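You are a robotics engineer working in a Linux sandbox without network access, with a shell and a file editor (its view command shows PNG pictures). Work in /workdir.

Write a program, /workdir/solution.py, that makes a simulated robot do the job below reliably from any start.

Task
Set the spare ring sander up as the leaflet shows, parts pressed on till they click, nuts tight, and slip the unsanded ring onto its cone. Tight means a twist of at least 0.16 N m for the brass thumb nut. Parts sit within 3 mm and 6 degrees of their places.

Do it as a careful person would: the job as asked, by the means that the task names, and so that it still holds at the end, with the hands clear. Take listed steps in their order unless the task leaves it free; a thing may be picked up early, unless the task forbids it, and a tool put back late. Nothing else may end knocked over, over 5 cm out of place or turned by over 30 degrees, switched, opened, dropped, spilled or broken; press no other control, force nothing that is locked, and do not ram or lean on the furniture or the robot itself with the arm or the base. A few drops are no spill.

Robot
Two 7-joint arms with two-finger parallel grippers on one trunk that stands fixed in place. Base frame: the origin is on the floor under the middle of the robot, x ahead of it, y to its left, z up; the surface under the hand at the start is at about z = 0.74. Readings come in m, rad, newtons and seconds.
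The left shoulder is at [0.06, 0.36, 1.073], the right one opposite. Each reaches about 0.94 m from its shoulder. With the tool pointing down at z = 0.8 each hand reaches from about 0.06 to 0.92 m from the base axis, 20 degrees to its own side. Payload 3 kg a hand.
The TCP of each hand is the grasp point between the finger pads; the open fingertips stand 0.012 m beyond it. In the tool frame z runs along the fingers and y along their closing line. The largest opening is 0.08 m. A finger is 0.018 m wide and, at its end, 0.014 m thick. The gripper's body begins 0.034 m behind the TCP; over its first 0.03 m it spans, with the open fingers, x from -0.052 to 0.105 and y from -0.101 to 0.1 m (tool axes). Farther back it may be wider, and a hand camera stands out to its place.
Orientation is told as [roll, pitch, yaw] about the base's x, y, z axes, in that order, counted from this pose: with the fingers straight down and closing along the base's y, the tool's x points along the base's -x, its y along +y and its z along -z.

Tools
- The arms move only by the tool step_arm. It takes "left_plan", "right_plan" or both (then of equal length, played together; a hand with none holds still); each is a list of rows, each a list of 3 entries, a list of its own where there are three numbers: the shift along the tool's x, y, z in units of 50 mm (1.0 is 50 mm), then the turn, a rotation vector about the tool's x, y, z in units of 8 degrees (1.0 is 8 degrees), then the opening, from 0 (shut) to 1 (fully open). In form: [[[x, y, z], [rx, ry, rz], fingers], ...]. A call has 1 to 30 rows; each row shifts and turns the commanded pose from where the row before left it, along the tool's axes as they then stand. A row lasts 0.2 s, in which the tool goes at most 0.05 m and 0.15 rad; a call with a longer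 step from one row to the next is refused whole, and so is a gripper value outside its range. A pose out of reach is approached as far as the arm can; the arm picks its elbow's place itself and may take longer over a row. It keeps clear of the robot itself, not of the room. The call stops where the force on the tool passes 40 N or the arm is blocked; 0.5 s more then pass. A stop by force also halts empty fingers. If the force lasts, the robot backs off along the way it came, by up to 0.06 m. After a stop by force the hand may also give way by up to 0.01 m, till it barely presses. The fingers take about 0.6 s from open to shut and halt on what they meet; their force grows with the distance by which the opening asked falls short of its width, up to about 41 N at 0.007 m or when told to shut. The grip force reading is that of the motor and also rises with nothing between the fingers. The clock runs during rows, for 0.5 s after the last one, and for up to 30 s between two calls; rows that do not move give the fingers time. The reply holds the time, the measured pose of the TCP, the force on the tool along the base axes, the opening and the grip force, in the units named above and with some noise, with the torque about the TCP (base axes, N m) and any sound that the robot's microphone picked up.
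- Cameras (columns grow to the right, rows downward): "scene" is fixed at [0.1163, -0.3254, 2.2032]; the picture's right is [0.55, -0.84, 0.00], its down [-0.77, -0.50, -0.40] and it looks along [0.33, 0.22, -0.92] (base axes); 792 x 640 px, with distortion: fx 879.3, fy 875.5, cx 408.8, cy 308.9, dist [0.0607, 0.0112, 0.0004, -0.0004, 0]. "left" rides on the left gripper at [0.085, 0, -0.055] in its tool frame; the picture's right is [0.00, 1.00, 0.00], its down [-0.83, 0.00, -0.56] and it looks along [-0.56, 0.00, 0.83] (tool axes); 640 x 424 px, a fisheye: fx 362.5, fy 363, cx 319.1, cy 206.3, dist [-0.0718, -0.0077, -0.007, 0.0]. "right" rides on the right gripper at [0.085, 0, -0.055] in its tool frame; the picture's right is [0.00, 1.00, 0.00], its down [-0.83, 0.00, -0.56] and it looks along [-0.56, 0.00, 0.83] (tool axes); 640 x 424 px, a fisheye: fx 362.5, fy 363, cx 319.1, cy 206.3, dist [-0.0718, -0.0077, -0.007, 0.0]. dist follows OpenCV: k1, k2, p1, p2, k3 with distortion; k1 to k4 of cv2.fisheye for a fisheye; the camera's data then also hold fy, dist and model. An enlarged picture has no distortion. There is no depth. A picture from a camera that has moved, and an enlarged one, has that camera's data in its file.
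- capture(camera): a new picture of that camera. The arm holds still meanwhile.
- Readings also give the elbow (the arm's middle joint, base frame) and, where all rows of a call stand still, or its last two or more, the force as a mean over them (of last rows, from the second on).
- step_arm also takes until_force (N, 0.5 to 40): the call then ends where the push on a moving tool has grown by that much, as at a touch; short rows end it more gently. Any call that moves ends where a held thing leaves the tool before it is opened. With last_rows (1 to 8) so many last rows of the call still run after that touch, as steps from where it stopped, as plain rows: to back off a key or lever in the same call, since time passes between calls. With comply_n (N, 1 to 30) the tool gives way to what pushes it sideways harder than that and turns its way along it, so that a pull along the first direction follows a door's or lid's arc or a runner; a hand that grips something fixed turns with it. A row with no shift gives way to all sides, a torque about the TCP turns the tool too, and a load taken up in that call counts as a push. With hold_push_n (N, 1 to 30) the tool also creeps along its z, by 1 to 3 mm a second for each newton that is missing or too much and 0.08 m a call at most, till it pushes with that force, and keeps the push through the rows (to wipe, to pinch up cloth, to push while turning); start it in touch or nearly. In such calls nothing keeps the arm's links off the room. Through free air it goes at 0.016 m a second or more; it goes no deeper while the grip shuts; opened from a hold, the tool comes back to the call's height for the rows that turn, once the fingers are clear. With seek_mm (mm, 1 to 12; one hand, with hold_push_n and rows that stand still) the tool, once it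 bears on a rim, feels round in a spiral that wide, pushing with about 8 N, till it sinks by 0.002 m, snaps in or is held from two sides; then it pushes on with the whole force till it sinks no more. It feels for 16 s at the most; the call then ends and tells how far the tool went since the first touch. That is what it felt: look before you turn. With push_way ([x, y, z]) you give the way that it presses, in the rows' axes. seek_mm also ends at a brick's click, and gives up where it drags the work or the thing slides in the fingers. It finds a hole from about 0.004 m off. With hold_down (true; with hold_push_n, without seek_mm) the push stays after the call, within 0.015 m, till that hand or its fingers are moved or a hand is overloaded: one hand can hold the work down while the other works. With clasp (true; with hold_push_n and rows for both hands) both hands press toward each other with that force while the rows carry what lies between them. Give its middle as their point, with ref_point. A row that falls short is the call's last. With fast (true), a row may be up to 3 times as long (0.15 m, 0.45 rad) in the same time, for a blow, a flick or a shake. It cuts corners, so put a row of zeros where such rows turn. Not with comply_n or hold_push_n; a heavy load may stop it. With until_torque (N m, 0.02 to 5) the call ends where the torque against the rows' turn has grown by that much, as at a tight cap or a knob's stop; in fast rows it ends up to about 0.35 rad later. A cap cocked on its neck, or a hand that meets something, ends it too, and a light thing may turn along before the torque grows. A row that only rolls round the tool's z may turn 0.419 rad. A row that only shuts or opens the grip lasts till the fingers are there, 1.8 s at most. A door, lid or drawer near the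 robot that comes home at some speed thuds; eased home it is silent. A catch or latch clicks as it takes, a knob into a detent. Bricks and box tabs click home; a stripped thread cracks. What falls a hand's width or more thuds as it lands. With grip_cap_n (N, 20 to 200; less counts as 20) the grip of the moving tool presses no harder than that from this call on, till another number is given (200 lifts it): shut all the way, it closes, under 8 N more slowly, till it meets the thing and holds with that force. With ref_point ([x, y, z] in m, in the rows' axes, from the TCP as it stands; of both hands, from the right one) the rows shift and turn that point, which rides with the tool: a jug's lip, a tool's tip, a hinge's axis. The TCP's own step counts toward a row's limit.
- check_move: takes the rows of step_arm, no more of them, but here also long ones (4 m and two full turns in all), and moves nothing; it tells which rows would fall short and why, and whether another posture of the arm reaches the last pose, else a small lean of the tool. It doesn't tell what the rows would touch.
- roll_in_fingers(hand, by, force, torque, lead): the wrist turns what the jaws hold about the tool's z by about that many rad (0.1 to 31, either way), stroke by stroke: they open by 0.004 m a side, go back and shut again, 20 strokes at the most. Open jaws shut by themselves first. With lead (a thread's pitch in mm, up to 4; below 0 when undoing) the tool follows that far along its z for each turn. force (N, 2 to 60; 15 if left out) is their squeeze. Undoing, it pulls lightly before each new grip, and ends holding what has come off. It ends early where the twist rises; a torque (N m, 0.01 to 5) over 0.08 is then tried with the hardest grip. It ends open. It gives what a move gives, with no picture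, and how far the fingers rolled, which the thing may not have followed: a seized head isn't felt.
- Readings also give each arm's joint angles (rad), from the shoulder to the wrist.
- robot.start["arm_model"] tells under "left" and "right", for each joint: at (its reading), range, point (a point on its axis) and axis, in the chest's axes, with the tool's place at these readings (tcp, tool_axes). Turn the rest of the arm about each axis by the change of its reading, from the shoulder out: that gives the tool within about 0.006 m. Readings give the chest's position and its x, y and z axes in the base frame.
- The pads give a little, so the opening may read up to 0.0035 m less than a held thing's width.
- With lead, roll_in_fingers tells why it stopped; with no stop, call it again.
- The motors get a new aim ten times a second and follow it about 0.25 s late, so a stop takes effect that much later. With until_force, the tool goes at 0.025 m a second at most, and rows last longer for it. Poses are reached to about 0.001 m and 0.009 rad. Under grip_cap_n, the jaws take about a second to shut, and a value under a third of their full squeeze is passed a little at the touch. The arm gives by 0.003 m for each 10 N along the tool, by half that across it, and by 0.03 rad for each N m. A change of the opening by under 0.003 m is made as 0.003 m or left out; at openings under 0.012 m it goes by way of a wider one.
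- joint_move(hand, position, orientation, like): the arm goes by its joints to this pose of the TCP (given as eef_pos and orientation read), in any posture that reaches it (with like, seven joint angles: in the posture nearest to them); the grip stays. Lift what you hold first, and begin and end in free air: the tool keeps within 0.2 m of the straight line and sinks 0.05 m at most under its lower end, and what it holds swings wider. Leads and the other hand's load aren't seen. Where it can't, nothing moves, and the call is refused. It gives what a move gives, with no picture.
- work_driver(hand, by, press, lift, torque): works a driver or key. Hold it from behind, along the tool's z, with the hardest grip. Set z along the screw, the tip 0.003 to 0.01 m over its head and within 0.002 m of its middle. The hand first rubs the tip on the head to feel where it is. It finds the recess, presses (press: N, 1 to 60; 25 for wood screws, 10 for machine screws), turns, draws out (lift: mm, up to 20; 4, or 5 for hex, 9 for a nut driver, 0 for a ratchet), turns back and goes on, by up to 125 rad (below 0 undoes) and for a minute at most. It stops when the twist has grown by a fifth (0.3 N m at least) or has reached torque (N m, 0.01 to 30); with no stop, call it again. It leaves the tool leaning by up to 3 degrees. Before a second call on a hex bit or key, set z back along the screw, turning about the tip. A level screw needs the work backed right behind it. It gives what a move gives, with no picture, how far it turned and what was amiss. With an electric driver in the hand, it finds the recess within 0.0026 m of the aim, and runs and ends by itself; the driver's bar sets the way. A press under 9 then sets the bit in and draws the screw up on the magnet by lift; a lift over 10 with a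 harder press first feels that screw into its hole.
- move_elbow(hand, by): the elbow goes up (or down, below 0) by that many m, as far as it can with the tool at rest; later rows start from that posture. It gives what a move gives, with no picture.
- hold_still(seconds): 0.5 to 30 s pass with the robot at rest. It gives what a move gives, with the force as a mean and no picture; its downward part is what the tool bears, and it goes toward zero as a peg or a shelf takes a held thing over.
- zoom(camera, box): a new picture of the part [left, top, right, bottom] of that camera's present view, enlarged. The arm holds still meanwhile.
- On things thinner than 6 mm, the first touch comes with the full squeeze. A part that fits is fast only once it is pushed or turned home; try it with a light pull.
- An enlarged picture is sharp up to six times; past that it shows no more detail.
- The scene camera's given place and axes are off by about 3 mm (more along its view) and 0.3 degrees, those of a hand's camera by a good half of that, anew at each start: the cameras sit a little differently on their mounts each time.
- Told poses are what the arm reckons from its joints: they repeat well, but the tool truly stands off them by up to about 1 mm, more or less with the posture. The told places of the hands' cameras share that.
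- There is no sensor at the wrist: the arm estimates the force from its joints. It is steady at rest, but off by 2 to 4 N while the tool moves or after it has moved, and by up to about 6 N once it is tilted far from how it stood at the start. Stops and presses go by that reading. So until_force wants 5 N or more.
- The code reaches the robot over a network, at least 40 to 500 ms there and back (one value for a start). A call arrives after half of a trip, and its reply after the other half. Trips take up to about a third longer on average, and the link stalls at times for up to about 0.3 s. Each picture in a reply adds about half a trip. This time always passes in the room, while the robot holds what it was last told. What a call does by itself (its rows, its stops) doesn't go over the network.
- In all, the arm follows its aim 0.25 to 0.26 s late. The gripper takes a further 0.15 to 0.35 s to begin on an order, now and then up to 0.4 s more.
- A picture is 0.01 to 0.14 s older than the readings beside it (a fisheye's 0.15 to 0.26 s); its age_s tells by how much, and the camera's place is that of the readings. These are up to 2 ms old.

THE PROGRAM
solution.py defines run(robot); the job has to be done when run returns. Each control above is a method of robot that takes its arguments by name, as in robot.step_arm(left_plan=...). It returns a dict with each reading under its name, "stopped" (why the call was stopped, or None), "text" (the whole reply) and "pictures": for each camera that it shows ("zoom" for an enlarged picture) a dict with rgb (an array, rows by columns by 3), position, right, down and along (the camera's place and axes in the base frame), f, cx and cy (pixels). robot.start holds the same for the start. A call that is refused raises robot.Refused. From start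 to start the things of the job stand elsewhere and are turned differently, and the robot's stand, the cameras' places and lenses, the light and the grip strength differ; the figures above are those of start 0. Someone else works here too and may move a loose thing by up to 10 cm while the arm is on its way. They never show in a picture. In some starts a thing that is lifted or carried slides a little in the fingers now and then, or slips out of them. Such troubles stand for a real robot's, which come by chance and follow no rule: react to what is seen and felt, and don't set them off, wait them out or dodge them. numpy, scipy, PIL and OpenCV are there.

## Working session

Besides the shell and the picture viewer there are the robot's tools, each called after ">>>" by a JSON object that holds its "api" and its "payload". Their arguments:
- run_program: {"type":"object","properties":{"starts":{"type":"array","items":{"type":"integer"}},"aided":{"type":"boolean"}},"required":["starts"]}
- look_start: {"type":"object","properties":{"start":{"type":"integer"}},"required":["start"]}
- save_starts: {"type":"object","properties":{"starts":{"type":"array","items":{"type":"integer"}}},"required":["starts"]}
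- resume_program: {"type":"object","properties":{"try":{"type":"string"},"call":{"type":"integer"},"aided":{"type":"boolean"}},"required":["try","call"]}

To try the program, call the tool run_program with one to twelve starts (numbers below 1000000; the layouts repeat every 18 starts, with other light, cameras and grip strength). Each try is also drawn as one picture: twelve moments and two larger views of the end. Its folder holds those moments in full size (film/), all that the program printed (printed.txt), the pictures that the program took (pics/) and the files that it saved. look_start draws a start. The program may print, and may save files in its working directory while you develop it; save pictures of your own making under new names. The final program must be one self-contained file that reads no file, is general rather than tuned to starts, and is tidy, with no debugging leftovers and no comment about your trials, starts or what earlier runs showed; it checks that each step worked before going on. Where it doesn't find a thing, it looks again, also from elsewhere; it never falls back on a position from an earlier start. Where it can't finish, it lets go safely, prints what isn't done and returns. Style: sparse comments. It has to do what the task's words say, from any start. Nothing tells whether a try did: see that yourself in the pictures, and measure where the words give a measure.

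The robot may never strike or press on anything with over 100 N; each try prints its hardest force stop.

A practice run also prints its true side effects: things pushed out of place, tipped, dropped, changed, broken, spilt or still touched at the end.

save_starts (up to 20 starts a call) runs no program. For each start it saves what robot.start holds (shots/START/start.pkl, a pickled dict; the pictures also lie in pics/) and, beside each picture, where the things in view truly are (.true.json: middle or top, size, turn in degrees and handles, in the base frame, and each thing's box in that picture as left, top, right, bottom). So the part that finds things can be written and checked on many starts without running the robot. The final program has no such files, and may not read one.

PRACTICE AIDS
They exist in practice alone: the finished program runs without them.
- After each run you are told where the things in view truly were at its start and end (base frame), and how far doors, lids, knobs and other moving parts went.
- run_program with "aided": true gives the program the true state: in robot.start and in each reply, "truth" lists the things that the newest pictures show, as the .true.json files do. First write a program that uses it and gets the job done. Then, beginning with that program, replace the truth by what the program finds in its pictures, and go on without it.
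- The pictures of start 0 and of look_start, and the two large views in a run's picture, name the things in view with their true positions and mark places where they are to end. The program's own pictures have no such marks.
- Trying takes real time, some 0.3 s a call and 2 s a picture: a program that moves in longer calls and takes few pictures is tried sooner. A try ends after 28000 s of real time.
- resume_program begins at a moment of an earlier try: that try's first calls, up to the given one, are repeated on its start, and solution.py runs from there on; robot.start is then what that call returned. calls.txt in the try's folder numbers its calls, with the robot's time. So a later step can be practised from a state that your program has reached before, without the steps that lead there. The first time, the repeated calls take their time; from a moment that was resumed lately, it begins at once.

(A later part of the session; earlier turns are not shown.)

```bash
cd /workdir; wc src/*; cat src/a_core.py src/b_models.py
```

```text
  205  1130  9073 src/a_core.py
  198  1899 12453 src/b_models.py
  280  2005 15766 src/c_vision.py
  203  1337 10525 src/d_arm.py
  357  2588 19747 src/e_plan.py
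  455  2616 22648 src/f_job.py
   40   499  3907 src/z_dev.py
 1738 12074 94119 total
"""Sets the spare ring sander up as its leaflet shows and slips the unsanded ring onto the cone."""
import itertools
from contextlib import suppress

import cv2
import numpy as np
from scipy.spatial.transform import Rotation

MM = 0.001
DEG = np.pi / 180
X, Y, Z = np.eye(3)
DOWN = np.diag([-1.0, 1.0, -1.0])
RANDOM = np.random.default_rng(0)


# ---------------------------------------------------------------- poses

def turn(vector):
    return Rotation.from_rotvec(np.array(vector, float)).as_matrix()


def turn_of(matrix):
    return Rotation.from_matrix(np.array(matrix[..., :3, :3])).as_rotvec()


def pose(point=(0, 0, 0), axes=np.eye(3)):
    point, axes = np.asarray(point, float), np.asarray(axes, float)
    out = np.zeros(np.broadcast_shapes(point.shape[:-1], axes.shape[:-2]) + (4, 4))
    out[..., :3, :3], out[..., :3, 3], out[..., 3, 3] = axes, point, 1
    return out


def shifted(frame, by):
    return pose(by) @ frame


def nudge(six):
    return pose(six[:3], turn(six[3:6]))


def apply(frame, points):
    return points @ np.swapaxes(frame[..., :3, :3], -1, -2) + frame[..., None, :3, 3]


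def unit(vector):
    return vector / (np.linalg.norm(vector, axis=-1, keepdims=True) + 1e-12)


def swing(start, end):
    """The shortest rotation vector that takes one direction to another."""
    axis = np.cross(start, end)
    return unit(axis) * np.arctan2(np.linalg.norm(axis, axis=-1), (start * end).sum(-1))[..., None]


inverse = np.linalg.inv
length = np.linalg.norm


# ---------------------------------------------------------------- shapes

class Shape:
    """A profile of (radius, height) corners, anticlockwise, swept round a core rectangle; all in mm.

    With no core it is a turned part. A corner's third number rounds it or, below 0, bevels it."""

    def __init__(self, corners, core=(0, 0), at=(0, 0, 0), axes=np.eye(3), seen=True):
        profile, self.sharp = [], []
        for k, (*corner, ease) in enumerate((*corner, 0)[:3] for corner in corners):
            back, on = (unit(np.subtract(corners[j][:2], corner)) for j in (k - 1, (k + 1) % len(corners)))
            for angle in np.linspace(0, np.pi / 2, 5 if ease > 0 else 2 if ease else 1):
                profile.append(corner + abs(ease) * (back * (1 - np.sin(angle)) + on * (1 - np.cos(angle))))
                self.sharp.append(ease <= 0)
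        self.profile, self.core = np.array(profile) * MM, np.array(core) * MM
        self.frame, self.seen = pose(np.array(at) * MM, axes), seen
        self.inner = self.profile[:, 0] <= -self.core.min()
        radius, (low, high) = self.profile[:, 0].max(), np.sort(self.profile[:, 1])[[0, -1]]
        middle = apply(self.frame, np.array([[0, 0, (low + high) / 2]]))[0]
        half = np.abs(axes) @ np.r_[self.core + radius, (high - low) / 2]
        self.low, self.high = middle - half, middle + half

    def distance(self, points):
        local = (points - self.frame[:3, 3]) @ self.frame[:3, :3]
        off = np.abs(local[..., :2]) - self.core
        radius = np.hypot(*np.moveaxis(np.maximum(off, 0), -1, 0)) + np.minimum(off.max(-1), 0)
        height = local[..., 2]
        nearest, inside = np.full(height.shape, np.inf), np.zeros(height.shape, bool)
        for k, (r, h) in enumerate(self.profile):
            if self.inner[k] and self.inner[k - 1]:
                continue
            dr, dh = self.profile[k - 1] - (r, h)
            a, b = radius - r, height - h
            along = np.clip((a * dr + b * dh) / (dr * dr + dh * dh), 0, 1)
            nearest = np.minimum(nearest, (a - along * dr) ** 2 + (b - along * dh) ** 2)
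            if dh:
                inside ^= ((b >= 0) != (b >= dh)) & (a < b * dr / dh)
        return np.where(inside, -1, 1) * np.sqrt(nearest)

    def outline(self, radius, step):
        """Points of the core's rim and their outward normals, about `step` apart at that radius."""
        bases, normals = [], []
        corners = self.core * [(1, 1), (-1, 1), (-1, -1), (1, -1)]
        for k in range(4):
            count = int(np.ceil(max(radius, 0) * np.pi / 2 / step))
            angle = (k + (np.arange(count) + 0.5) / max(count, 1)) * np.pi / 2
            side = corners[(k + 1) % 4] - corners[k]
            share = (np.arange(n := int(np.ceil(length(side) / step))) + 0.5) / max(n, 1)
            angle = np.r_[angle, np.full(n, (k + 1) * np.pi / 2)]
            bases.append(corners[k] + np.r_[np.zeros(count), share][:, None] * side)
            normals.append(np.c_[np.cos(angle), np.sin(angle)])
        return np.vstack(bases), np.vstack(normals)

    def skin(self, step):
        points = []
        for k in range(len(self.profile)):
            if not (self.inner[k] and self.inner[k - 1]):
                count = int(np.ceil(length(self.profile[k] - self.profile[k - 1]) / step))
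                for radius, height in np.linspace(self.profile[k], self.profile[k - 1], count, endpoint=False):
                    if radius >= 0 and radius + self.core.max() > 0:
                        bases, normals = self.outline(radius, step)
                        points.append(np.c_[bases + radius * normals, np.full(len(bases), height)])
        return apply(self.frame, np.vstack(points))

    def edges(self, eye, step):
        """Points and tangents of the creases, and of the contours seen from `eye`."""
        eye = (eye - self.frame[:3, 3]) @ self.frame[:3, :3]

        def facing(k, bases, normals):
            (r0, h0), (r1, h1) = self.profile[k - 1], self.profile[k % len(self.profile)]
            return (h1 - h0) * ((normals * (bases - eye[:2])).sum(1) + r0) - (r1 - r0) * (h0 - eye[2])

        found = []
        fine_bases, fine_normals = self.outline(0.02, 0.0012)
        for k in np.flatnonzero(~self.inner):
            (r0, h0), (r1, h1) = self.profile[k - 1], self.profile[k]
            bases, normals = self.outline(r1, step)
            keep = self.sharp[k] | (facing(k, bases, normals) * facing(k + 1, bases, normals) < 0)
            level = np.ones(keep.sum())
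            found.append((np.c_[(bases + r1 * normals)[keep], h1 * level],
                          np.c_[normals[keep, ::-1] * (-1, 1), 0 * level]))
            if not self.inner[k - 1]:
                side = facing(k, fine_bases, fine_normals)
                for i in np.flatnonzero(side * np.roll(side, 1) < 0):
                    share = side[i] / (side[i] - side[i - 1])
                    normal = unit(fine_normals[i] + share * (fine_normals[i - 1] - fine_normals[i]))
                    found.append(line(np.r_[fine_bases[i] + r0 * normal, h0],
                                      np.r_[fine_bases[i] + r1 * normal, h1], step))
        points, tangents = (np.vstack(each) for each in zip(*found))
        return apply(self.frame, points), tangents @ self.frame[:3, :3].T


class Lines:
    """Edges, as chains of points in mm, of something whose body is not modelled."""
    seen, low, high = True, np.full(3, np.inf), np.full(3, -np.inf)

    def __init__(self, *chains):
        self.chains = [np.array(chain, float) * MM for chain in chains]

    def skin(self, step):
        return np.zeros((0, 3))

    def edges(self, eye, step):
        found = [line(*ends, step) for chain in self.chains for ends in zip(chain, chain[1:])]
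        return tuple(np.vstack(each) for each in zip(*found))


def line(start, end, step):
    count = max(1, round(length(end - start) / step))
    share = (np.arange(count)[:, None] + 0.5) / count
    return start + share * (end - start), np.tile(unit(end - start), (count, 1))


def block(one, other, corner=0.0, top=0.0, bottom=0.0, **more):
    x, y, z = np.abs(np.subtract(one, other)) / 2
    return Shape([(-x - y, -z), (corner, -z, bottom), (corner, z, top), (-x - y, z)],
                 (x - corner, y - corner), np.add(one, other) / 2, **more)


def tube(radius, bore, width, bevel=0.6, bore_bevel=0.8):
    half = width / 2
    return Shape([(bore, -half, -bore_bevel), (radius, -half, -bevel), (radius, half, -bevel), (bore, half, -bore_bevel)])


def circle(middle, radius):
    return [np.add(middle, (radius * np.cos(angle), radius * np.sin(angle), 0)) for angle in np.arange(21) * 18 * DEG]


def patch(place, level, radius):
    return np.vstack([circle((*place[:2], level), radius * share)[::3] for share in (0.2, 0.6, 1)])


def skin(shapes, step):
    return np.vstack([shape.skin(step) for shape in shapes])


def distance(shapes, frame, points, within=0.03):
    """Distance of points from shapes that stand at `frame`; beyond `within` it is not worked out."""
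    local = (points.reshape(-1, 3) - frame[:3, 3]) @ frame[:3, :3]
    out = np.full(len(local), within)
    low, high = local.min(0, initial=np.inf) - within, local.max(0, initial=-np.inf) + within
    for shape in shapes:
        if (shape.low < high).all() and (shape.high > low).all():
            near = ((local > shape.low - within) & (local < shape.high + within)).all(1)
            if near.any():
                out[near] = np.minimum(out[near], shape.distance(local[near]))
    return out.reshape(points.shape[:-1])


# ---------------------------------------------------------------- the things

BOTH = (-1, 1)
ALONG_Y = turn(-X * np.pi / 2)
AXIS = dict(at=(0, 0, 88), axes=ALONG_Y)

# The motor's frame lies on the bench under its middle; the long shaft points along +y.
STUDS = [Shape([(0, 162), (2.95, 162), (2.95, 217, -0.8), (0, 217)], at=(0, 36.5 * s, 0)) for s in BOTH]
TOP = [block((-25, -57, 140), (25, 57, 162), 1, 1),
       Shape([(0, 162), (3, 162), (3, 168.4, 0.8), (0, 168.4, 0.8)], (13.5, 20.3)),
       *(block((-3, 7.5 * s, 161), (3, 12.6 * s, 162.2)) for s in BOTH), *STUDS]
HUBS = Shape([(0, -94.7), (26.4, -94.7, 1.5), (26.4, 94.7, 1.5), (0, 94.7)], **AXIS)
SHAFT = [HUBS, Shape([(0, 94.7), (11, 94.7), (11, 111), (5.96, 111), (5.96, 183, -2), (0, 183)], **AXIS)]
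STUB = [HUBS, Shape([(0, -121), (8, -121, -1.25), (8, -94.7), (0, -94.7)], **AXIS)]
BRACKETS = [block((64 * s, 73 * t - 195, 0), corner, 0.5, 0.5) for s in BOTH for t in BOTH
            for corner in ((58 * s, 52 * t - 195, 8), (39.5 * s, 79 * t - 195, 8))]
CASING = [Shape([(0, -88), (27, -88), (46, -81), (58, -70), (65, -55), (65, 55), (58, 70), (46, 81), (27, 88), (0, 88)],
                seen=False, **AXIS),
          *(Shape([(0, -69), (9, -69), (9, 69), (0, 69)], at=(51 * s, 0, 88 + 51 * t), axes=ALONG_Y, seen=False)
            for s in BOTH for t in BOTH),
          block((-55, -50, 0), (55, 50, 40), seen=False), block((-68.5, -26, 70), (-60, 26, 106), seen=False),
          block((-63.6, -58.2, 0), (63.6, 58.2, 8.4), 2, 2), block((55, -27, 62), (91.4, 27, 116), 3, 3)]
MOTOR = [*CASING, *TOP, *SHAFT, STUB[1], *BRACKETS]
RACK = [block((-212.5, -412, 0), (-137.5, 350, 8)),
        *(block((-175 - x, y - half, 8), (-175 + x, y + half, 14)) for x, y, half in (
            (22, 305, 14.5), (18, 245, 9.5), (21, 180, 11.5), (18, 120, 9.5), (16, 55, 11.5), (14.5, -27, 13),
            (12, -119, 4), (16.5, -192, 6), (12, -260, 4), (17, -325, 9), (14, -380, 10.5)))]
# The wall, and the end of the bench where another job stands.
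KEEP_OFF = [block((290, -900, 0), (400, 1200, 900)), block((-80, 555, 0), (90, 1200, 140)),
            block((80, 535, 0), (290, 1200, 275))]

# A leaflet's frame lies in the middle of its front foot.
LEAFLET = [block((54, -225, -40), (107, 225, 277), axes=turn(Y * 27 * DEG)), block((50, -225, 0), (300, 225, 90))]
LEAFLET_RIM = [Lines([(135, -210, 265), (0, -210, 0), (0, 210, 0), (135, 210, 265)])]

HAND = [block((22, -13, -80), (110, 13, -45)), block((-22, -101, -64), (22, 101, -34)),
        block((-32, -101, -107), (32, 101, -64)), block((-52, -16, -77), (-22, 16, -41)),
        block((-25, -88, -147), (25, 88, -110)), Shape([(0, -160), (44, -160), (44, -107), (0, -107)])]
PAD = [block((-9, 0, -5), (9, 14.5, 12))]
FINGER = [*PAD, block((-10.5, 10, -34), (10.5, 26, -20)),
          block((-10.5, 5.6, -22), (10.5, 19.6, -5), axes=turn(X * 31 * DEG))]


def finger_frames(gap):
    return [pose(Y * gap / 2), pose(-Y * gap / 2, turn(Z * np.pi))]


def pad_lines(gap):
    chains = [[(8.78, 2, 10.4), (8.78, 13.8, 10.4)], [(8.78, 2, -4.83), (8.78, 9, -4.83)],
              [(8.78, 9.47, 9.9), (8.78, 9.47, -4.3)], [(8.78, 14.35, 9.7), (8.78, 14.35, -4.1)],
              [(-8.78, 2, -4.83), (-8.78, 6.5, -4.83)]]
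    return [Lines(*((chain + Y * gap / MM / 2) * (1, s, 1) for chain in chains for s in BOTH))]


HAND_SKIN = np.r_[skin(HAND[:2], 11 * MM), skin(HAND[2:], 16 * MM)]
HAND_SKIN = HAND_SKIN[distance(HAND, np.eye(4), HAND_SKIN + Z * 0.5 * MM) > -0.1 * MM]
PAD_SKIN, FINGER_SKIN = skin(PAD, 4 * MM), skin(FINGER[1:], 8 * MM)
FINGER_ROOM = np.r_[np.full(len(PAD_SKIN), 1.0 * MM), np.full(len(FINGER_SKIN), 2 * MM)]
HAND_ROOM = np.r_[FINGER_ROOM, FINGER_ROOM, np.full(len(HAND_SKIN), 4 * MM)]
SPARE = 10 * MM
PAD_FACE = np.array([(x, 0, z) for x in np.linspace(-8, 8, 9) for z in np.linspace(-4, 10, 8)]) * MM
PAD_CORNERS = np.array([(9 * s * MM, 14 * t * MM, 12 * MM, 1) for s in BOTH for t in BOTH])
HAND_CORNERS = np.array([(x, y, shape.high[2], 1) for shape in HAND[:4]
                         for x in (shape.low[0], shape.high[0]) for y in (shape.low[1], shape.high[1])])


def hand_points(gap):
    return np.vstack([*(apply(frame, np.r_[PAD_SKIN, FINGER_SKIN]) for frame in finger_frames(gap)), HAND_SKIN])


# Colours against the bench's wood: log brightness, log red/green, log blue/green; then their spreads.
BLACK = (-0.15, -0.22, 0.18), (0.45, 0.08, 0.1)
GREY = (0.5, -0.19, 0.12), (0.3, 0.06, 0.07)
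STEEL = (0.7, -0.18, 0.12), (0.6, 0.09, 0.1)
WHITE = (0.88, -0.18, 0.1), (0.35, 0.07, 0.08)
RED = (-0.08, 0.33, 0.11), (0.5, 0.12, 0.12)
BRASS = (0.1, 0.0, -0.7), (0.9, 0.25, 0.3)
BLUE = (0.35, -0.38, 0.21), (0.4, 0.07, 0.08)
GREEN = (0.45, -0.28, 0.12), (0.45, 0.045, 0.06)

SPINS = [Z * angle * DEG for angle in range(0, 360, 15)]
HALF_TURNS = [Z * 0, Z * np.pi]
FLAT, ON_EDGE, ON_SIDE, UPSET = Z * 0, Y * np.pi / 2, X * np.pi / 2, X * np.pi


class Kind:
    """A sort of part. `holds` are (middle, closing axis, width) in mm, `twins` the turns that leave it alike,
    `rests` the turns in which it can lie, the handiest first; turned by `reverse` it fits as well; set down
    tilted by `rocks` degrees, it still comes to rest."""

    def __init__(self, name, shapes, colour, holds, twins=SPINS, rests=(ON_EDGE, FLAT), reverse=None, squeeze=200,
                 rocks=0):
        self.name, self.shapes, self.colour, self.reverse, self.squeeze = name, shapes, colour, reverse, squeeze
        self.rocks = turn([FLAT] + [Y * s * rocks * DEG for s in BOTH if rocks])
        self.points = skin(shapes, 6 * MM)
        self.twins = pose(axes=turn(twins))
        self.round = twins is SPINS
        self.rests, self.size = turn(rests), length(self.points, axis=1).max()
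        tilts = (78, 90, 96, 106, 117) if self.size > 0.05 else range(0, 181 if reverse is None else 91, 15)
        self.postures = [turn(Z * yaw) @ axes for axes in (turn(np.outer(tilts, Y) * DEG) if self.round else self.rests)
                         for yaw in np.arange(0, 1, 1 / (1 + int((20 + 400 * self.size) * length(axes[:2, 2]))) if self.round else 1 / 36) * 2 * np.pi]
        found = []
        for middle, closing, width in holds:
            level = np.c_[np.cross(closing, np.roll(closing, 1)), closing, np.roll(closing, 1)]
            axes = turn(np.arange(0, 360, 5)[:, None] * DEG * closing) @ level
            grips = np.vstack([pose((middle - axes @ (side, 0, depth)) * MM, axes)
                               for side in (0, 4, -4, 7, -7) for depth in (2.5, 6, 8.5, 10)])
            gaps = distance(shapes, np.eye(4), apply(grips, PAD_FACE + Y * width / 2 * MM), 2 * MM)
            touch = np.clip(1 - gaps / (1.5 * MM), 0, 1).mean(1)
            found.append((grips, np.full(len(grips), width * MM), touch))
        grips, widths, touch = (np.concatenate(each) for each in zip(*found))
        firm = touch > 0.35 * touch.max()
        self.grips, self.widths, self.costs = grips[firm], widths[firm], 3 * (1 - touch[firm] / touch.max()) ** 2

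    def standing(self, axes, place):
        return pose(place - Z * (self.points @ axes[2]).min(), axes)

    def lying(self, frame, level):
        """The frame in which it comes to rest on the bench from this one."""
        ups = np.vstack([self.twins[:, :3, :3] @ rest[2] for rest in self.rests]) @ frame[:3, :3].T
        if self.round:
            ups = np.array([rest[2, 2] * frame[:3, 2] + length(rest[2, :2]) * unit(Z - frame[2, 2] * frame[:3, 2])
                            for rest in self.rests])
        return self.standing(turn(swing(ups[ups[:, 2].argmax()], Z)) @ frame[:3, :3], np.r_[frame[:2, 3], level])

    def set_down(self, rest, place):
        """The frames in which it may be let go to lie in that rest, and their costs."""
        twins = turn(HALF_TURNS if self.round else [FLAT])
        options = [(self.standing(turn(Z * yaw * DEG) @ rest @ rock @ twin, place), 0.3 * (k > 0))
                   for k, rock in enumerate(self.rocks) for twin in twins for yaw in range(0, 360, 30)]
        return (np.array(each) for each in zip(*options))


def disc(name, colour, radius, bore, width, *bevels):
    holds = [((0, 0, 0), Y, 2 * radius), *(((radius - 6, 0, 0), Z * s, width) for s in BOTH)]
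    return Kind(name, [tube(radius, bore, width, *bevels)], colour, holds, reverse=UPSET, rocks=7)


CAPACITOR = Kind('capacitor', [block((-13, -20, -16), (13, 20, 16), 1.5, 1.5, 1.5)], BLACK,
                 [(middle, closing * s, width) for s in BOTH for middle, closing, width in (
                     ((0, 0, 0), X, 26), ((0, 0, 7), X, 26), ((0, 0, 0), Z, 32), ((-5, 0, 0), Z, 32), ((0, 0, 0), Y, 40),
                     *(((6.5 * t, 0, 13 * u), Y, 40) for t in BOTH for u in BOTH),
                     *(((0, 14 * t, 13), X, 26) for t in BOTH))],
                 [FLAT], (FLAT, ON_EDGE, -ON_EDGE, ON_SIDE, -ON_SIDE, UPSET), reverse=Z * np.pi,
                 rocks=10)
COVER = Kind('capacitor cover',
             [Shape([(9.8, -21), (12.3, -21), (12.3, 21, 7), (-60, 21), (-60, 18.5), (9.8, 18.5)], (11.1, 41.7)),
              Lines(*(circle((0, 36.5 * s, 21), 3.7) for s in BOTH))], GREY,
             [((0, 0, height), X * s, 46.8) for s in BOTH for height in (6, -8)] + [((0, 0, 0), Z * s, 42) for s in BOTH],
             HALF_TURNS, (FLAT, ON_EDGE, -ON_EDGE, UPSET))
NUT = Kind('thumb nut', [Shape([(3.3, -8), (5.3, -8), (5.3, -1.3), (12, -1.3), (12, 8, -0.62), (3.3, 8, -0.85)])],
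           BRASS, [((0, 0, 3), Y, 24)], rests=(FLAT, ON_EDGE / 2, ON_EDGE, UPSET), rocks=7)
FLANGE = disc('flange', STEEL, 16.95, 6.34, 10.05)
DRUM = disc('emery drum', RED, 26.9, 6.34, 20)
FELT = disc('felt wheel', WHITE, 23.94, 6.34, 14)
COLLAR = disc('locking collar', BLACK, 12.95, 6.22, 14)
PAN = Kind('dust pan',
           [Shape([(-120, -18), (11, -18, 5), (11, 18, 0.8), (8.2, 18, 0.8), (8.2, -15.5, 3), (-120, -15.5)], (44, 59))],
           BLUE, [(middle, closing * s, 2.8) for s in BOTH for t in BOTH
                  for middle, closing in (((53.6 * t, 0, 8), X), ((0, 68.6 * t, 8), Y))], HALF_TURNS, [FLAT])
TAPER = Kind('steel taper',
             [Shape([(8, -67.5, -0.5), (11.6, -67.5, -0.5), (11.6, -37.5, 2), (1.55, 67.5), (0, 67.5),
                     (0, -43), (8, -43)])], STEEL, [((0, 0, height), Y, 23) for height in (-50, -44)], rests=[Y * 95 * DEG])
CONE = Kind('sandpaper cone',
            [Shape([(11.36, -55), (13, -55), (11.9, -42.4), (13.9, -42.4), (13.9, -37), (11.4, -37), (3.06, 55), (0, 55),
                    (0, 52), (1.6, 52)])], RED, [((0, 0, -42), Y, 27)], rests=[Y * 96.5 * DEG], squeeze=20)
CLAMP = disc('clamp ring', BRASS, 14.32, 11.53, 9, 0.6, 0.47)
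RING = disc('unsanded ring', STEEL, 11.17, 9.66, 12.05, 0.33, 0.35)


class Seat:
    """Where a part goes, in the motor's frame and in mm: it enters along -`way` over the last `depth`, and a click
    fit stops `detent` short till it is pressed. `site` is what it is aimed at, `pocket` its place in the rack,
    `fork` the opening that bears on its back, `aside` the side from which it has to come."""

    def __init__(self, kind, middle, way, depth, site, pocket=None, detent=0, fork=None, aside=(0, 0, 0)):
        self.kind, self.way, self.depth, self.site, self.detent = kind, way, depth * MM, site, detent * MM
        self.frame = pose(np.array(middle) * MM, turn(swing(Z, way)))
        self.pocket = pocket and pose(np.array((-175, *pocket)) * MM, self.frame[:3, :3])
        self.fork, self.aside = fork, np.array(aside) * MM


SEATS = [Seat(CAPACITOR, (0, 0, 178), Z, 6.3, TOP, detent=5, fork=0),
         Seat(COVER, (0, 0, 183), Z, 54.5, TOP),
         Seat(NUT, (0, 36.5, 218), Z, 7, STUDS),
         Seat(NUT, (0, -36.5, 218), Z, 7, STUDS),
         Seat(FLANGE, (0, 116, 88), Y, 72, SHAFT, (245, 24.8), fork=16),
         Seat(DRUM, (0, 131, 88), Y, 62, SHAFT, (305, 34.6), fork=16),
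         Seat(FELT, (0, 148, 88), Y, 42, SHAFT, (180, 31.7), fork=16),
         Seat(FLANGE, (0, 160, 88), Y, 28, SHAFT, (120, 24.8), fork=16),
         Seat(COLLAR, (0, 174, 88), Y, 16, SHAFT, (55, 21), detent=1.5, fork=14),
         Seat(PAN, (0, -195, 18), Z, 8.3, BRACKETS, aside=(0, -16, 0)),
         Seat(TAPER, (0, -166, 88), -Y, 22.3, STUB, (-77.5, 19.6), detent=2, fork=0),
         Seat(CONE, (0, -189, 88), -Y, 99.5, STUB, (-230, 21), detent=1.5, fork=0),
         Seat(CLAMP, (0, -156.5, 88), -Y, 92, STUB, (-325, 22), detent=2, fork=24),
         Seat(RING, (0, -176.5, 88), -Y, 73.5, STUB, (-380, 19), fork=20)]
```

```bash
cd /workdir; cat src/c_vision.py
```

```text
# ---------------------------------------------------------------- pictures

CAMERA = pose((0.085, 0, -0.055), np.c_[Y, (-0.8267, 0, -0.5627), (-0.5627, 0, 0.8267)])
BLUR = 0.15


class Picture:
    def __init__(self, data):
        self.rgb = np.asarray(data['rgb'], np.float32)
        self.told = pose(data['position'], Rotation.from_matrix(
            np.c_[data['right'], data['down'], data['along']]).as_matrix())
        self.focal = np.array([data['f'], data.get('fy', data['f'])])
        self.centre = np.array([data['cx'], data['cy']])
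        self.fisheye = data['dist'] if data.get('model') == 'fisheye' else None
        self.frame = self.told
        self.hiders = []

    def project(self, points):
        """Pixels of points given in the camera's axes."""
        flat, depth = points[..., :2], points[..., 2:]
        if self.fisheye is None:
            return flat / np.maximum(depth, 1e-4) * self.focal + self.centre
        angle = np.arctan2(length(flat, axis=-1, keepdims=True), depth)
        angle = np.minimum(angle, 1.2)
        bent = angle * (1 + sum(k * angle ** (2 * i + 2) for i, k in enumerate(self.fisheye)))
        return unit(flat) * bent * self.focal + self.centre

    def pixels(self, points):
        return self.project(apply(inverse(self.frame), points))

    def holds(self, pixels, margin=3):
        return ((pixels > margin) & (pixels < np.array(self.rgb.shape[1::-1]) - 1 - margin)).all(-1)

    def colours(self, pixels, image=None):
        pixels = pixels.astype(np.float32)
        return cv2.remap(self.rgb if image is None else image, pixels[..., 0], pixels[..., 1],
                         cv2.INTER_LINEAR, borderMode=cv2.BORDER_REPLICATE)

    def likeness(self, colour):
        """How much each pixel looks like that colour, from 0 to 1."""
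        light = np.log(cv2.GaussianBlur(self.rgb, (0, 0), 0.8) + 6)
        tints = np.dstack([light.mean(2), light[..., 0] - light[..., 1], light[..., 2] - light[..., 1]])
        warmth = tints[..., 1] - tints[..., 2]
        low, high = np.percentile(warmth, (65, 95))
        wood = np.median(tints[(warmth >= low) & (warmth <= high)], axis=0)
        return (1 / (1 + (((tints - wood - colour[0]) / colour[1]) ** 2).sum(2) ** 2 / 4)).astype(np.float32)

    def uncovered(self, solids):
        """1 at the pixels that none of the solids covers."""
        free = np.ones(self.rgb.shape[:2], np.float32)
        for shapes, frame in [*solids, *self.hiders]:
            points = apply(inverse(self.frame) @ frame, skin(shapes, 5 * MM))
            pixels = self.project(points)
            shown = self.holds(pixels, -60) & (points[:, 2] > 0.01)
            for pixel, span in zip(pixels[shown], length(points[shown], axis=1)):
                cv2.circle(free, pixel.astype(int).tolist(), int(1 + 4 * MM * self.focal[0] / span), 0, -1)
        return free


def edge_maps(picture, solids, scale):
    """For eight directions, how plainly an edge runs that way near each pixel of the shrunk picture."""
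    def shrunk(image):
        return cv2.resize(image, None, fx=scale, fy=scale, interpolation=cv2.INTER_AREA)

    small = shrunk(np.sqrt(picture.rgb + 8) * 16)
    down, right = np.gradient(cv2.GaussianBlur(small - 0.5 * small.mean(2, keepdims=True), (0, 0), 0.7), axis=(0, 1))
    slopes = np.array([length(down * np.cos(angle) - right * np.sin(angle), axis=2) for angle in np.arange(8) * np.pi / 8])
    slopes = np.maximum(slopes - np.roll(slopes, 4, 0), 0) * (slopes / (slopes.max(0) + 1e-6)) ** 4
    maps = np.array([cv2.GaussianBlur(cv2.dilate(each / (each + 3), np.ones((3, 3))), (0, 0), 1) for each in slopes])
    free = shrunk(picture.uncovered(solids))
    return (maps - maps.mean(0)) * free + 0.1 * (1 - free)


def guesses(pictures, kind, place, solids):
    """Rough frames of a part within 3 cm of a place on the bench, best first; its edges are tried in every turn."""
    cell = kind.size / 25 + 0.3 * MM
    xs = np.arange(-0.03, 0.03, cell)
    offsets = np.stack(np.meshgrid(xs, xs, np.arange(0, 0.022, 2 * cell)), -1).reshape(-1, 3)
    frames = [kind.standing(axes, place) for axes in kind.postures]
    scores = np.zeros((len(frames), len(offsets)), np.float32) - 3 * offsets[:, 2]
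    for picture in pictures:
        middle, eye = frames[0][None, :3, 3], picture.frame[:3, 3]
        scale = min(1, length(middle - eye) / picture.focal[0] / cell * 1.5)
        shifts = np.round((picture.pixels(middle + offsets) - picture.pixels(middle)) * scale).astype(int)
        pad, maps = np.abs(shifts).max(), edge_maps(picture, solids, scale)
        size = np.array(maps.shape[:0:-1])
        maps = np.pad(maps, ((0, 0), (2 * pad, 2 * pad), (2 * pad, 2 * pad)))
        for score, frame in zip(scores, frames):
            points, tangents = shown_edges(kind.shapes, (inverse(frame) @ picture.frame)[:3, 3], kind.size / 6)
            pixels = picture.pixels(apply(frame, points))
            along = picture.pixels(apply(frame, points + 1e-4 * tangents)) - pixels
            ways = np.round(np.arctan2(along[:, 1], along[:, 0]) * 8 / np.pi).astype(int) % 8
            corners = np.clip(pixels * scale, -pad, size + pad - 1).astype(int) + pad
            met = sum(maps[way, v:v + 2 * pad + 1, u:u + 2 * pad + 1] for way, (u, v) in zip(ways, corners))
            score += met[shifts[:, 1] + pad, shifts[:, 0] + pad] / (len(points) + 25)
    found = []
    for k in np.argsort(-scores.max(1)):
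        frame = shifted(frames[k], offsets[scores[k].argmax()])
        points = apply(frame, kind.points)
        if all(distance(kind.shapes, other, points).max() > 2 * cell for other in found) and len(found) < 7:
            found.append(frame)
    return found


def spot(views, half, low, high, yaws, cell=3 * MM):
    """Patches of that half size on the level plane between two corners: (score, place, yaw), best first.
    `views` are (picture, likeness, uncovered)."""
    rim = 12 * MM
    pad = int(length(half + rim) / cell) + 1
    xs, ys = (np.arange(-pad, (high[k] - low[k]) / cell + pad) * cell + low[k] for k in (0, 1))
    grid = np.stack(np.broadcast_arrays(xs[:, None], ys, low[2]), -1)
    met, seen = np.zeros((2, *grid.shape[:2]), np.float32)
    for picture, likeness, free in views:
        pixels = picture.pixels(grid)
        steep = unit(picture.frame[:3, 3] - grid)[..., 2]
        weight = picture.holds(pixels) * picture.colours(pixels, free) * steep ** 4
        met, seen = met + weight * picture.colours(pixels, likeness), seen + weight
    share = (met / (seen + 0.02)).astype(np.float32)
    around = np.stack(np.meshgrid(*[np.arange(-pad, pad + 1) * cell] * 2, indexing='ij'), -1)
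    scores = []
    for yaw in yaws:
        beyond = (np.abs(around @ turn(Z * yaw)[:2, :2]) - half).max(-1)
        inside, outside = beyond < 0, (beyond > cell) & (beyond < rim + cell)
        scores.append(cv2.filter2D(share, -1, inside / inside.sum() - outside / outside.sum())[pad:-pad, pad:-pad])
    best = np.max(scores, axis=0)
    size = 2 * int(max(half) / cell) + 5
    peaks = np.argwhere((best >= cv2.dilate(best, np.ones((size, size)))) & (best > 0.12))
    found = [(best[i, j], grid[i + pad, j + pad], yaws[np.argmax([score[i, j] for score in scores])]) for i, j in peaks]
    return sorted(found, key=lambda each: -each[0])


def label_upright(picture, frame):
    """The capacitor's frame, turned so that its print, if in view, stands upright on the -x face."""
    def print_shown(frame):
        if unit(picture.frame[:3, 3] - frame[:3, 3]) @ frame[:3, 0] > -0.3:
            return 0
        face = np.stack(np.broadcast_arrays(-13, np.linspace(-11, 11, 60), np.linspace(6.5, 10.5, 8)[:, None]), -1) * MM
        upper, lower = (np.log(picture.colours(picture.pixels(apply(frame, face * (1, 1, s)))).mean(2) + 6).std()
                        for s in (1, -1))
        return upper - 2 * lower

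    options = [frame @ pose(axes=turn(axis * np.pi)) for axis in (0 * X, X, Y, Z)]
    best = max(options, key=print_shown)
    return best if print_shown(best) > 0.1 else frame


def in_view(points, eye, solids, margin):
    """Which points no solid hides from `eye`, or comes within `margin` of hiding."""
    ways, spans = unit(eye - points), length(eye - points, axis=1)
    gone, clear = np.full(len(points), 0.6 * MM), np.ones(len(points), bool)
    while (going := np.flatnonzero(clear & (gone < np.minimum(spans, 0.25)))).size:
        ahead = points[going] + ways[going] * gone[going, None]
        room = np.full(len(going), 0.03)
        for shapes, frame in solids:
            room = np.minimum(room, distance(shapes, frame, ahead))
        clear[going] = room > np.minimum(margin, 0.1 * gone[going] - 0.2 * MM)
        gone[going] += np.maximum(room + 0.5 * MM, np.minimum(0.4 * gone[going], 2 * MM))
    return clear


def shown_edges(shapes, eye, step):
    points, tangents = (np.vstack(each) for each in zip(*(shape.edges(eye, step) for shape in shapes if shape.seen)))
    keep = in_view(points, eye, [(shapes, np.eye(4))], -0.15 * MM)
    return points[keep], tangents[keep]


class Sight:
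    """A solid in a picture; `place` gives its frame and the camera's from the unknowns of a fit."""

    def __init__(self, picture, shapes, place, hiders=(), step=1.5 * MM):
        self.picture, self.shapes, self.place, self.step = picture, shapes, place, step
        self.hiders = [*hiders, *picture.hiders]

    def edges(self, frame, camera):
        points, tangents = shown_edges(self.shapes, (inverse(frame) @ camera)[:3, 3], self.step)
        keep = self.picture.holds(self.picture.project(apply(inverse(camera) @ frame, points)))
        keep[keep] = in_view(apply(frame, points[keep]), camera[:3, 3], self.hiders, 0.001)
        return points[keep], tangents[keep]

    def measure(self, unknowns, spread):
        """For each edge point: its motion per unknown, and the offsets (m) and strengths of edges near it."""
        def pixels(points, values):
            frame, camera = self.place(values)
            return self.picture.project(apply(inverse(camera) @ frame, points))

        frame, camera = self.place(unknowns)
        points, tangents = self.edges(frame, camera)
        if not len(points):
            return np.zeros((0, len(unknowns))), np.zeros((0, 6)), np.zeros((0, 6)), np.zeros(0)
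        at = pixels(points, unknowns)
        along = unit(pixels(points + 1e-4 * tangents, unknowns) - at)
        across = along[:, ::-1] * (1, -1)
        pixel = length(apply(frame, points) - camera[:3, 3], axis=1) / self.picture.focal[0]
        motion = np.zeros((len(points), len(unknowns)))
        for k in np.flatnonzero(spread):
            moved = pixels(points, unknowns + 1e-5 * (np.arange(len(unknowns)) == k)) - at
            motion[:, k] = (moved * across).sum(1) * pixel / 1e-5
        reach = int(np.clip(2.5 * np.median(length(motion * spread, axis=1) / pixel), 12, 200))
        steps = np.arange(-reach, reach + 1)
        strips = sum(self.picture.colours((at + side * along)[:, None] + steps[:, None] * across[:, None])
                     for side in (-3, -1.5, 0, 1.5, 3)) / 5
        strips = cv2.GaussianBlur(np.sqrt(strips + 8) * 16, (7, 1), 1.0)
        change = (strips[:, 2:] - strips[:, :-2]) / 2
        grey = change.mean(2)
        slope = np.sqrt(grey ** 2 + 3 * ((change - grey[..., None]) ** 2).sum(2))
        before, here, after = slope[:, :-2], slope[:, 1:-1], slope[:, 2:]
        peaks = np.where((here > before) & (here >= after), here ** 2 / (here ** 2 + 4), 0)
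        offsets = steps[2:-2] + 0.5 * (after - before) / np.maximum(2 * here - before - after, 1e-6)
        best = np.argsort(-peaks * (1 - 0.3 * np.abs(steps[2:-2]) / reach), axis=1)[:, :6]
        offsets, peaks = (np.take_along_axis(each, best, 1) for each in (offsets, peaks))
        return motion, np.clip(offsets, -reach, reach) * pixel[:, None], peaks, pixel


def fit(sights, sigma, rounds=3):
    """The unknowns that lay the solids' edges on those of the pictures, and the share of edges met."""
    sigma = np.array(sigma, float)
    stiffness = np.maximum(sigma, 1e-9) ** -2.0
    unknowns, spread = np.zeros(len(sigma)), sigma
    for stage in range(rounds + 1):
        motion, offsets, strengths, pixel = (
            np.concatenate(each) for each in zip(*(sight.measure(unknowns, spread) for sight in sights)))
        if len(motion) < 12:
            return unknowns, 0.0
        wander, fine = np.median(length(motion * spread, axis=1)), np.maximum(0.12 * MM, 1.2 * pixel)

        def best(steps, slack, count, every=1):
            miss = ((steps @ motion[::every].T)[..., None] - offsets[::every]) / slack[::every, None]
            met = (strengths[::every] / (1 + miss.astype(np.float32) ** 2)).max(2).mean(1)
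            return steps[np.argsort(0.004 * (unknowns + steps) ** 2 @ stiffness - met)[:count]]

        steps = np.zeros((1, len(sigma)))
        if stage < rounds:
            trials = RANDOM.normal(size=(1200, len(sigma))) * spread
            steps = np.r_[steps, best(trials, np.maximum(0.2 * wander, pixel), 20, len(motion) // 200 + 1)]
        for loose in np.geomspace(max(1, 0.3 * wander / np.median(fine)), 1, 7):
            miss = offsets - (steps @ motion.T)[..., None]
            trust = strengths / (1 + (miss / (loose * fine[:, None])) ** 2) ** 2
            pick = trust.argmax(2)[..., None]
            miss, trust = (np.take_along_axis(each, pick, 2)[..., 0] for each in (miss, trust))
            weight = trust / (loose * fine) ** 2 * min(1, 40 * len(sights) / len(motion))
            steps += np.linalg.solve(motion.T * weight[:, None] @ motion + np.diag(stiffness),
                                     ((weight * miss) @ motion - (unknowns + steps) * stiffness)[..., None])[..., 0]
        step = best(steps, 1.5 * fine, 1)[0]
        unknowns, spread = unknowns + step, spread * 0.4
    miss = (offsets - (motion @ step)[:, None]) / np.maximum(0.35 * MM, 1.5 * pixel)[:, None]
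    return unknowns, float((strengths * (np.abs(miss) < 1)).max(1).mean())


def locate(pictures, shapes, frame, sigma, about=None, hiders=(), step=1.5 * MM):
    """Fits a solid near `frame`; sigma gives its freedom in mm and degrees along and round the axes of `about`.

    Its size is left a little free, as edges never lie quite where they seem to."""
    about = pose(frame[:3, 3]) if about is None else about
    rest = inverse(about) @ frame
    points = skin(shapes, 0.02)
    middle, half = (points.mean(0), np.ptp(points, axis=0) / 2) if len(points) else (0 * Z, np.ones(3))

    def place(values):
        swell = values[6:] / half
        return about @ nudge(values) @ rest @ pose(-middle * swell, np.diag(1 + swell))

    def sight(picture):
        return Sight(picture, shapes, lambda values: (place(values), picture.frame), hiders, step)

    values, share = fit([sight(picture) for picture in pictures], np.r_[sigma, [BLUR] * 3] * np.repeat([MM, DEG, MM], 3))
    audit(pictures, shapes, about @ nudge(values) @ rest, values, share, sigma)  #DEV
    return about @ nudge(values) @ rest, share


def recognise(pictures, kind, place, solids):
    """The share of edges seen and the frame of the best match for a part near a place on the bench."""
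    loose = kind.size / MM / 12
    frame, share = max((locate(pictures, kind.shapes, guess, [1 + loose] * 3 + [5] * 3, hiders=solids)
                        for guess in guesses(pictures, kind, place, solids)), key=lambda each: each[1])
    level, lift = kind.lying(frame, place[2]), apply(frame, kind.points)[:, 2].min() - place[2]
    if apart(frame, level)[1] < 8 * DEG and lift < 4 * MM:
        return share, locate(pictures, kind.shapes, level, (loose, loose, 0.3, 0, 0, 2), hiders=solids)[0]
    return share, shifted(frame, Z * max(0, -lift))
```

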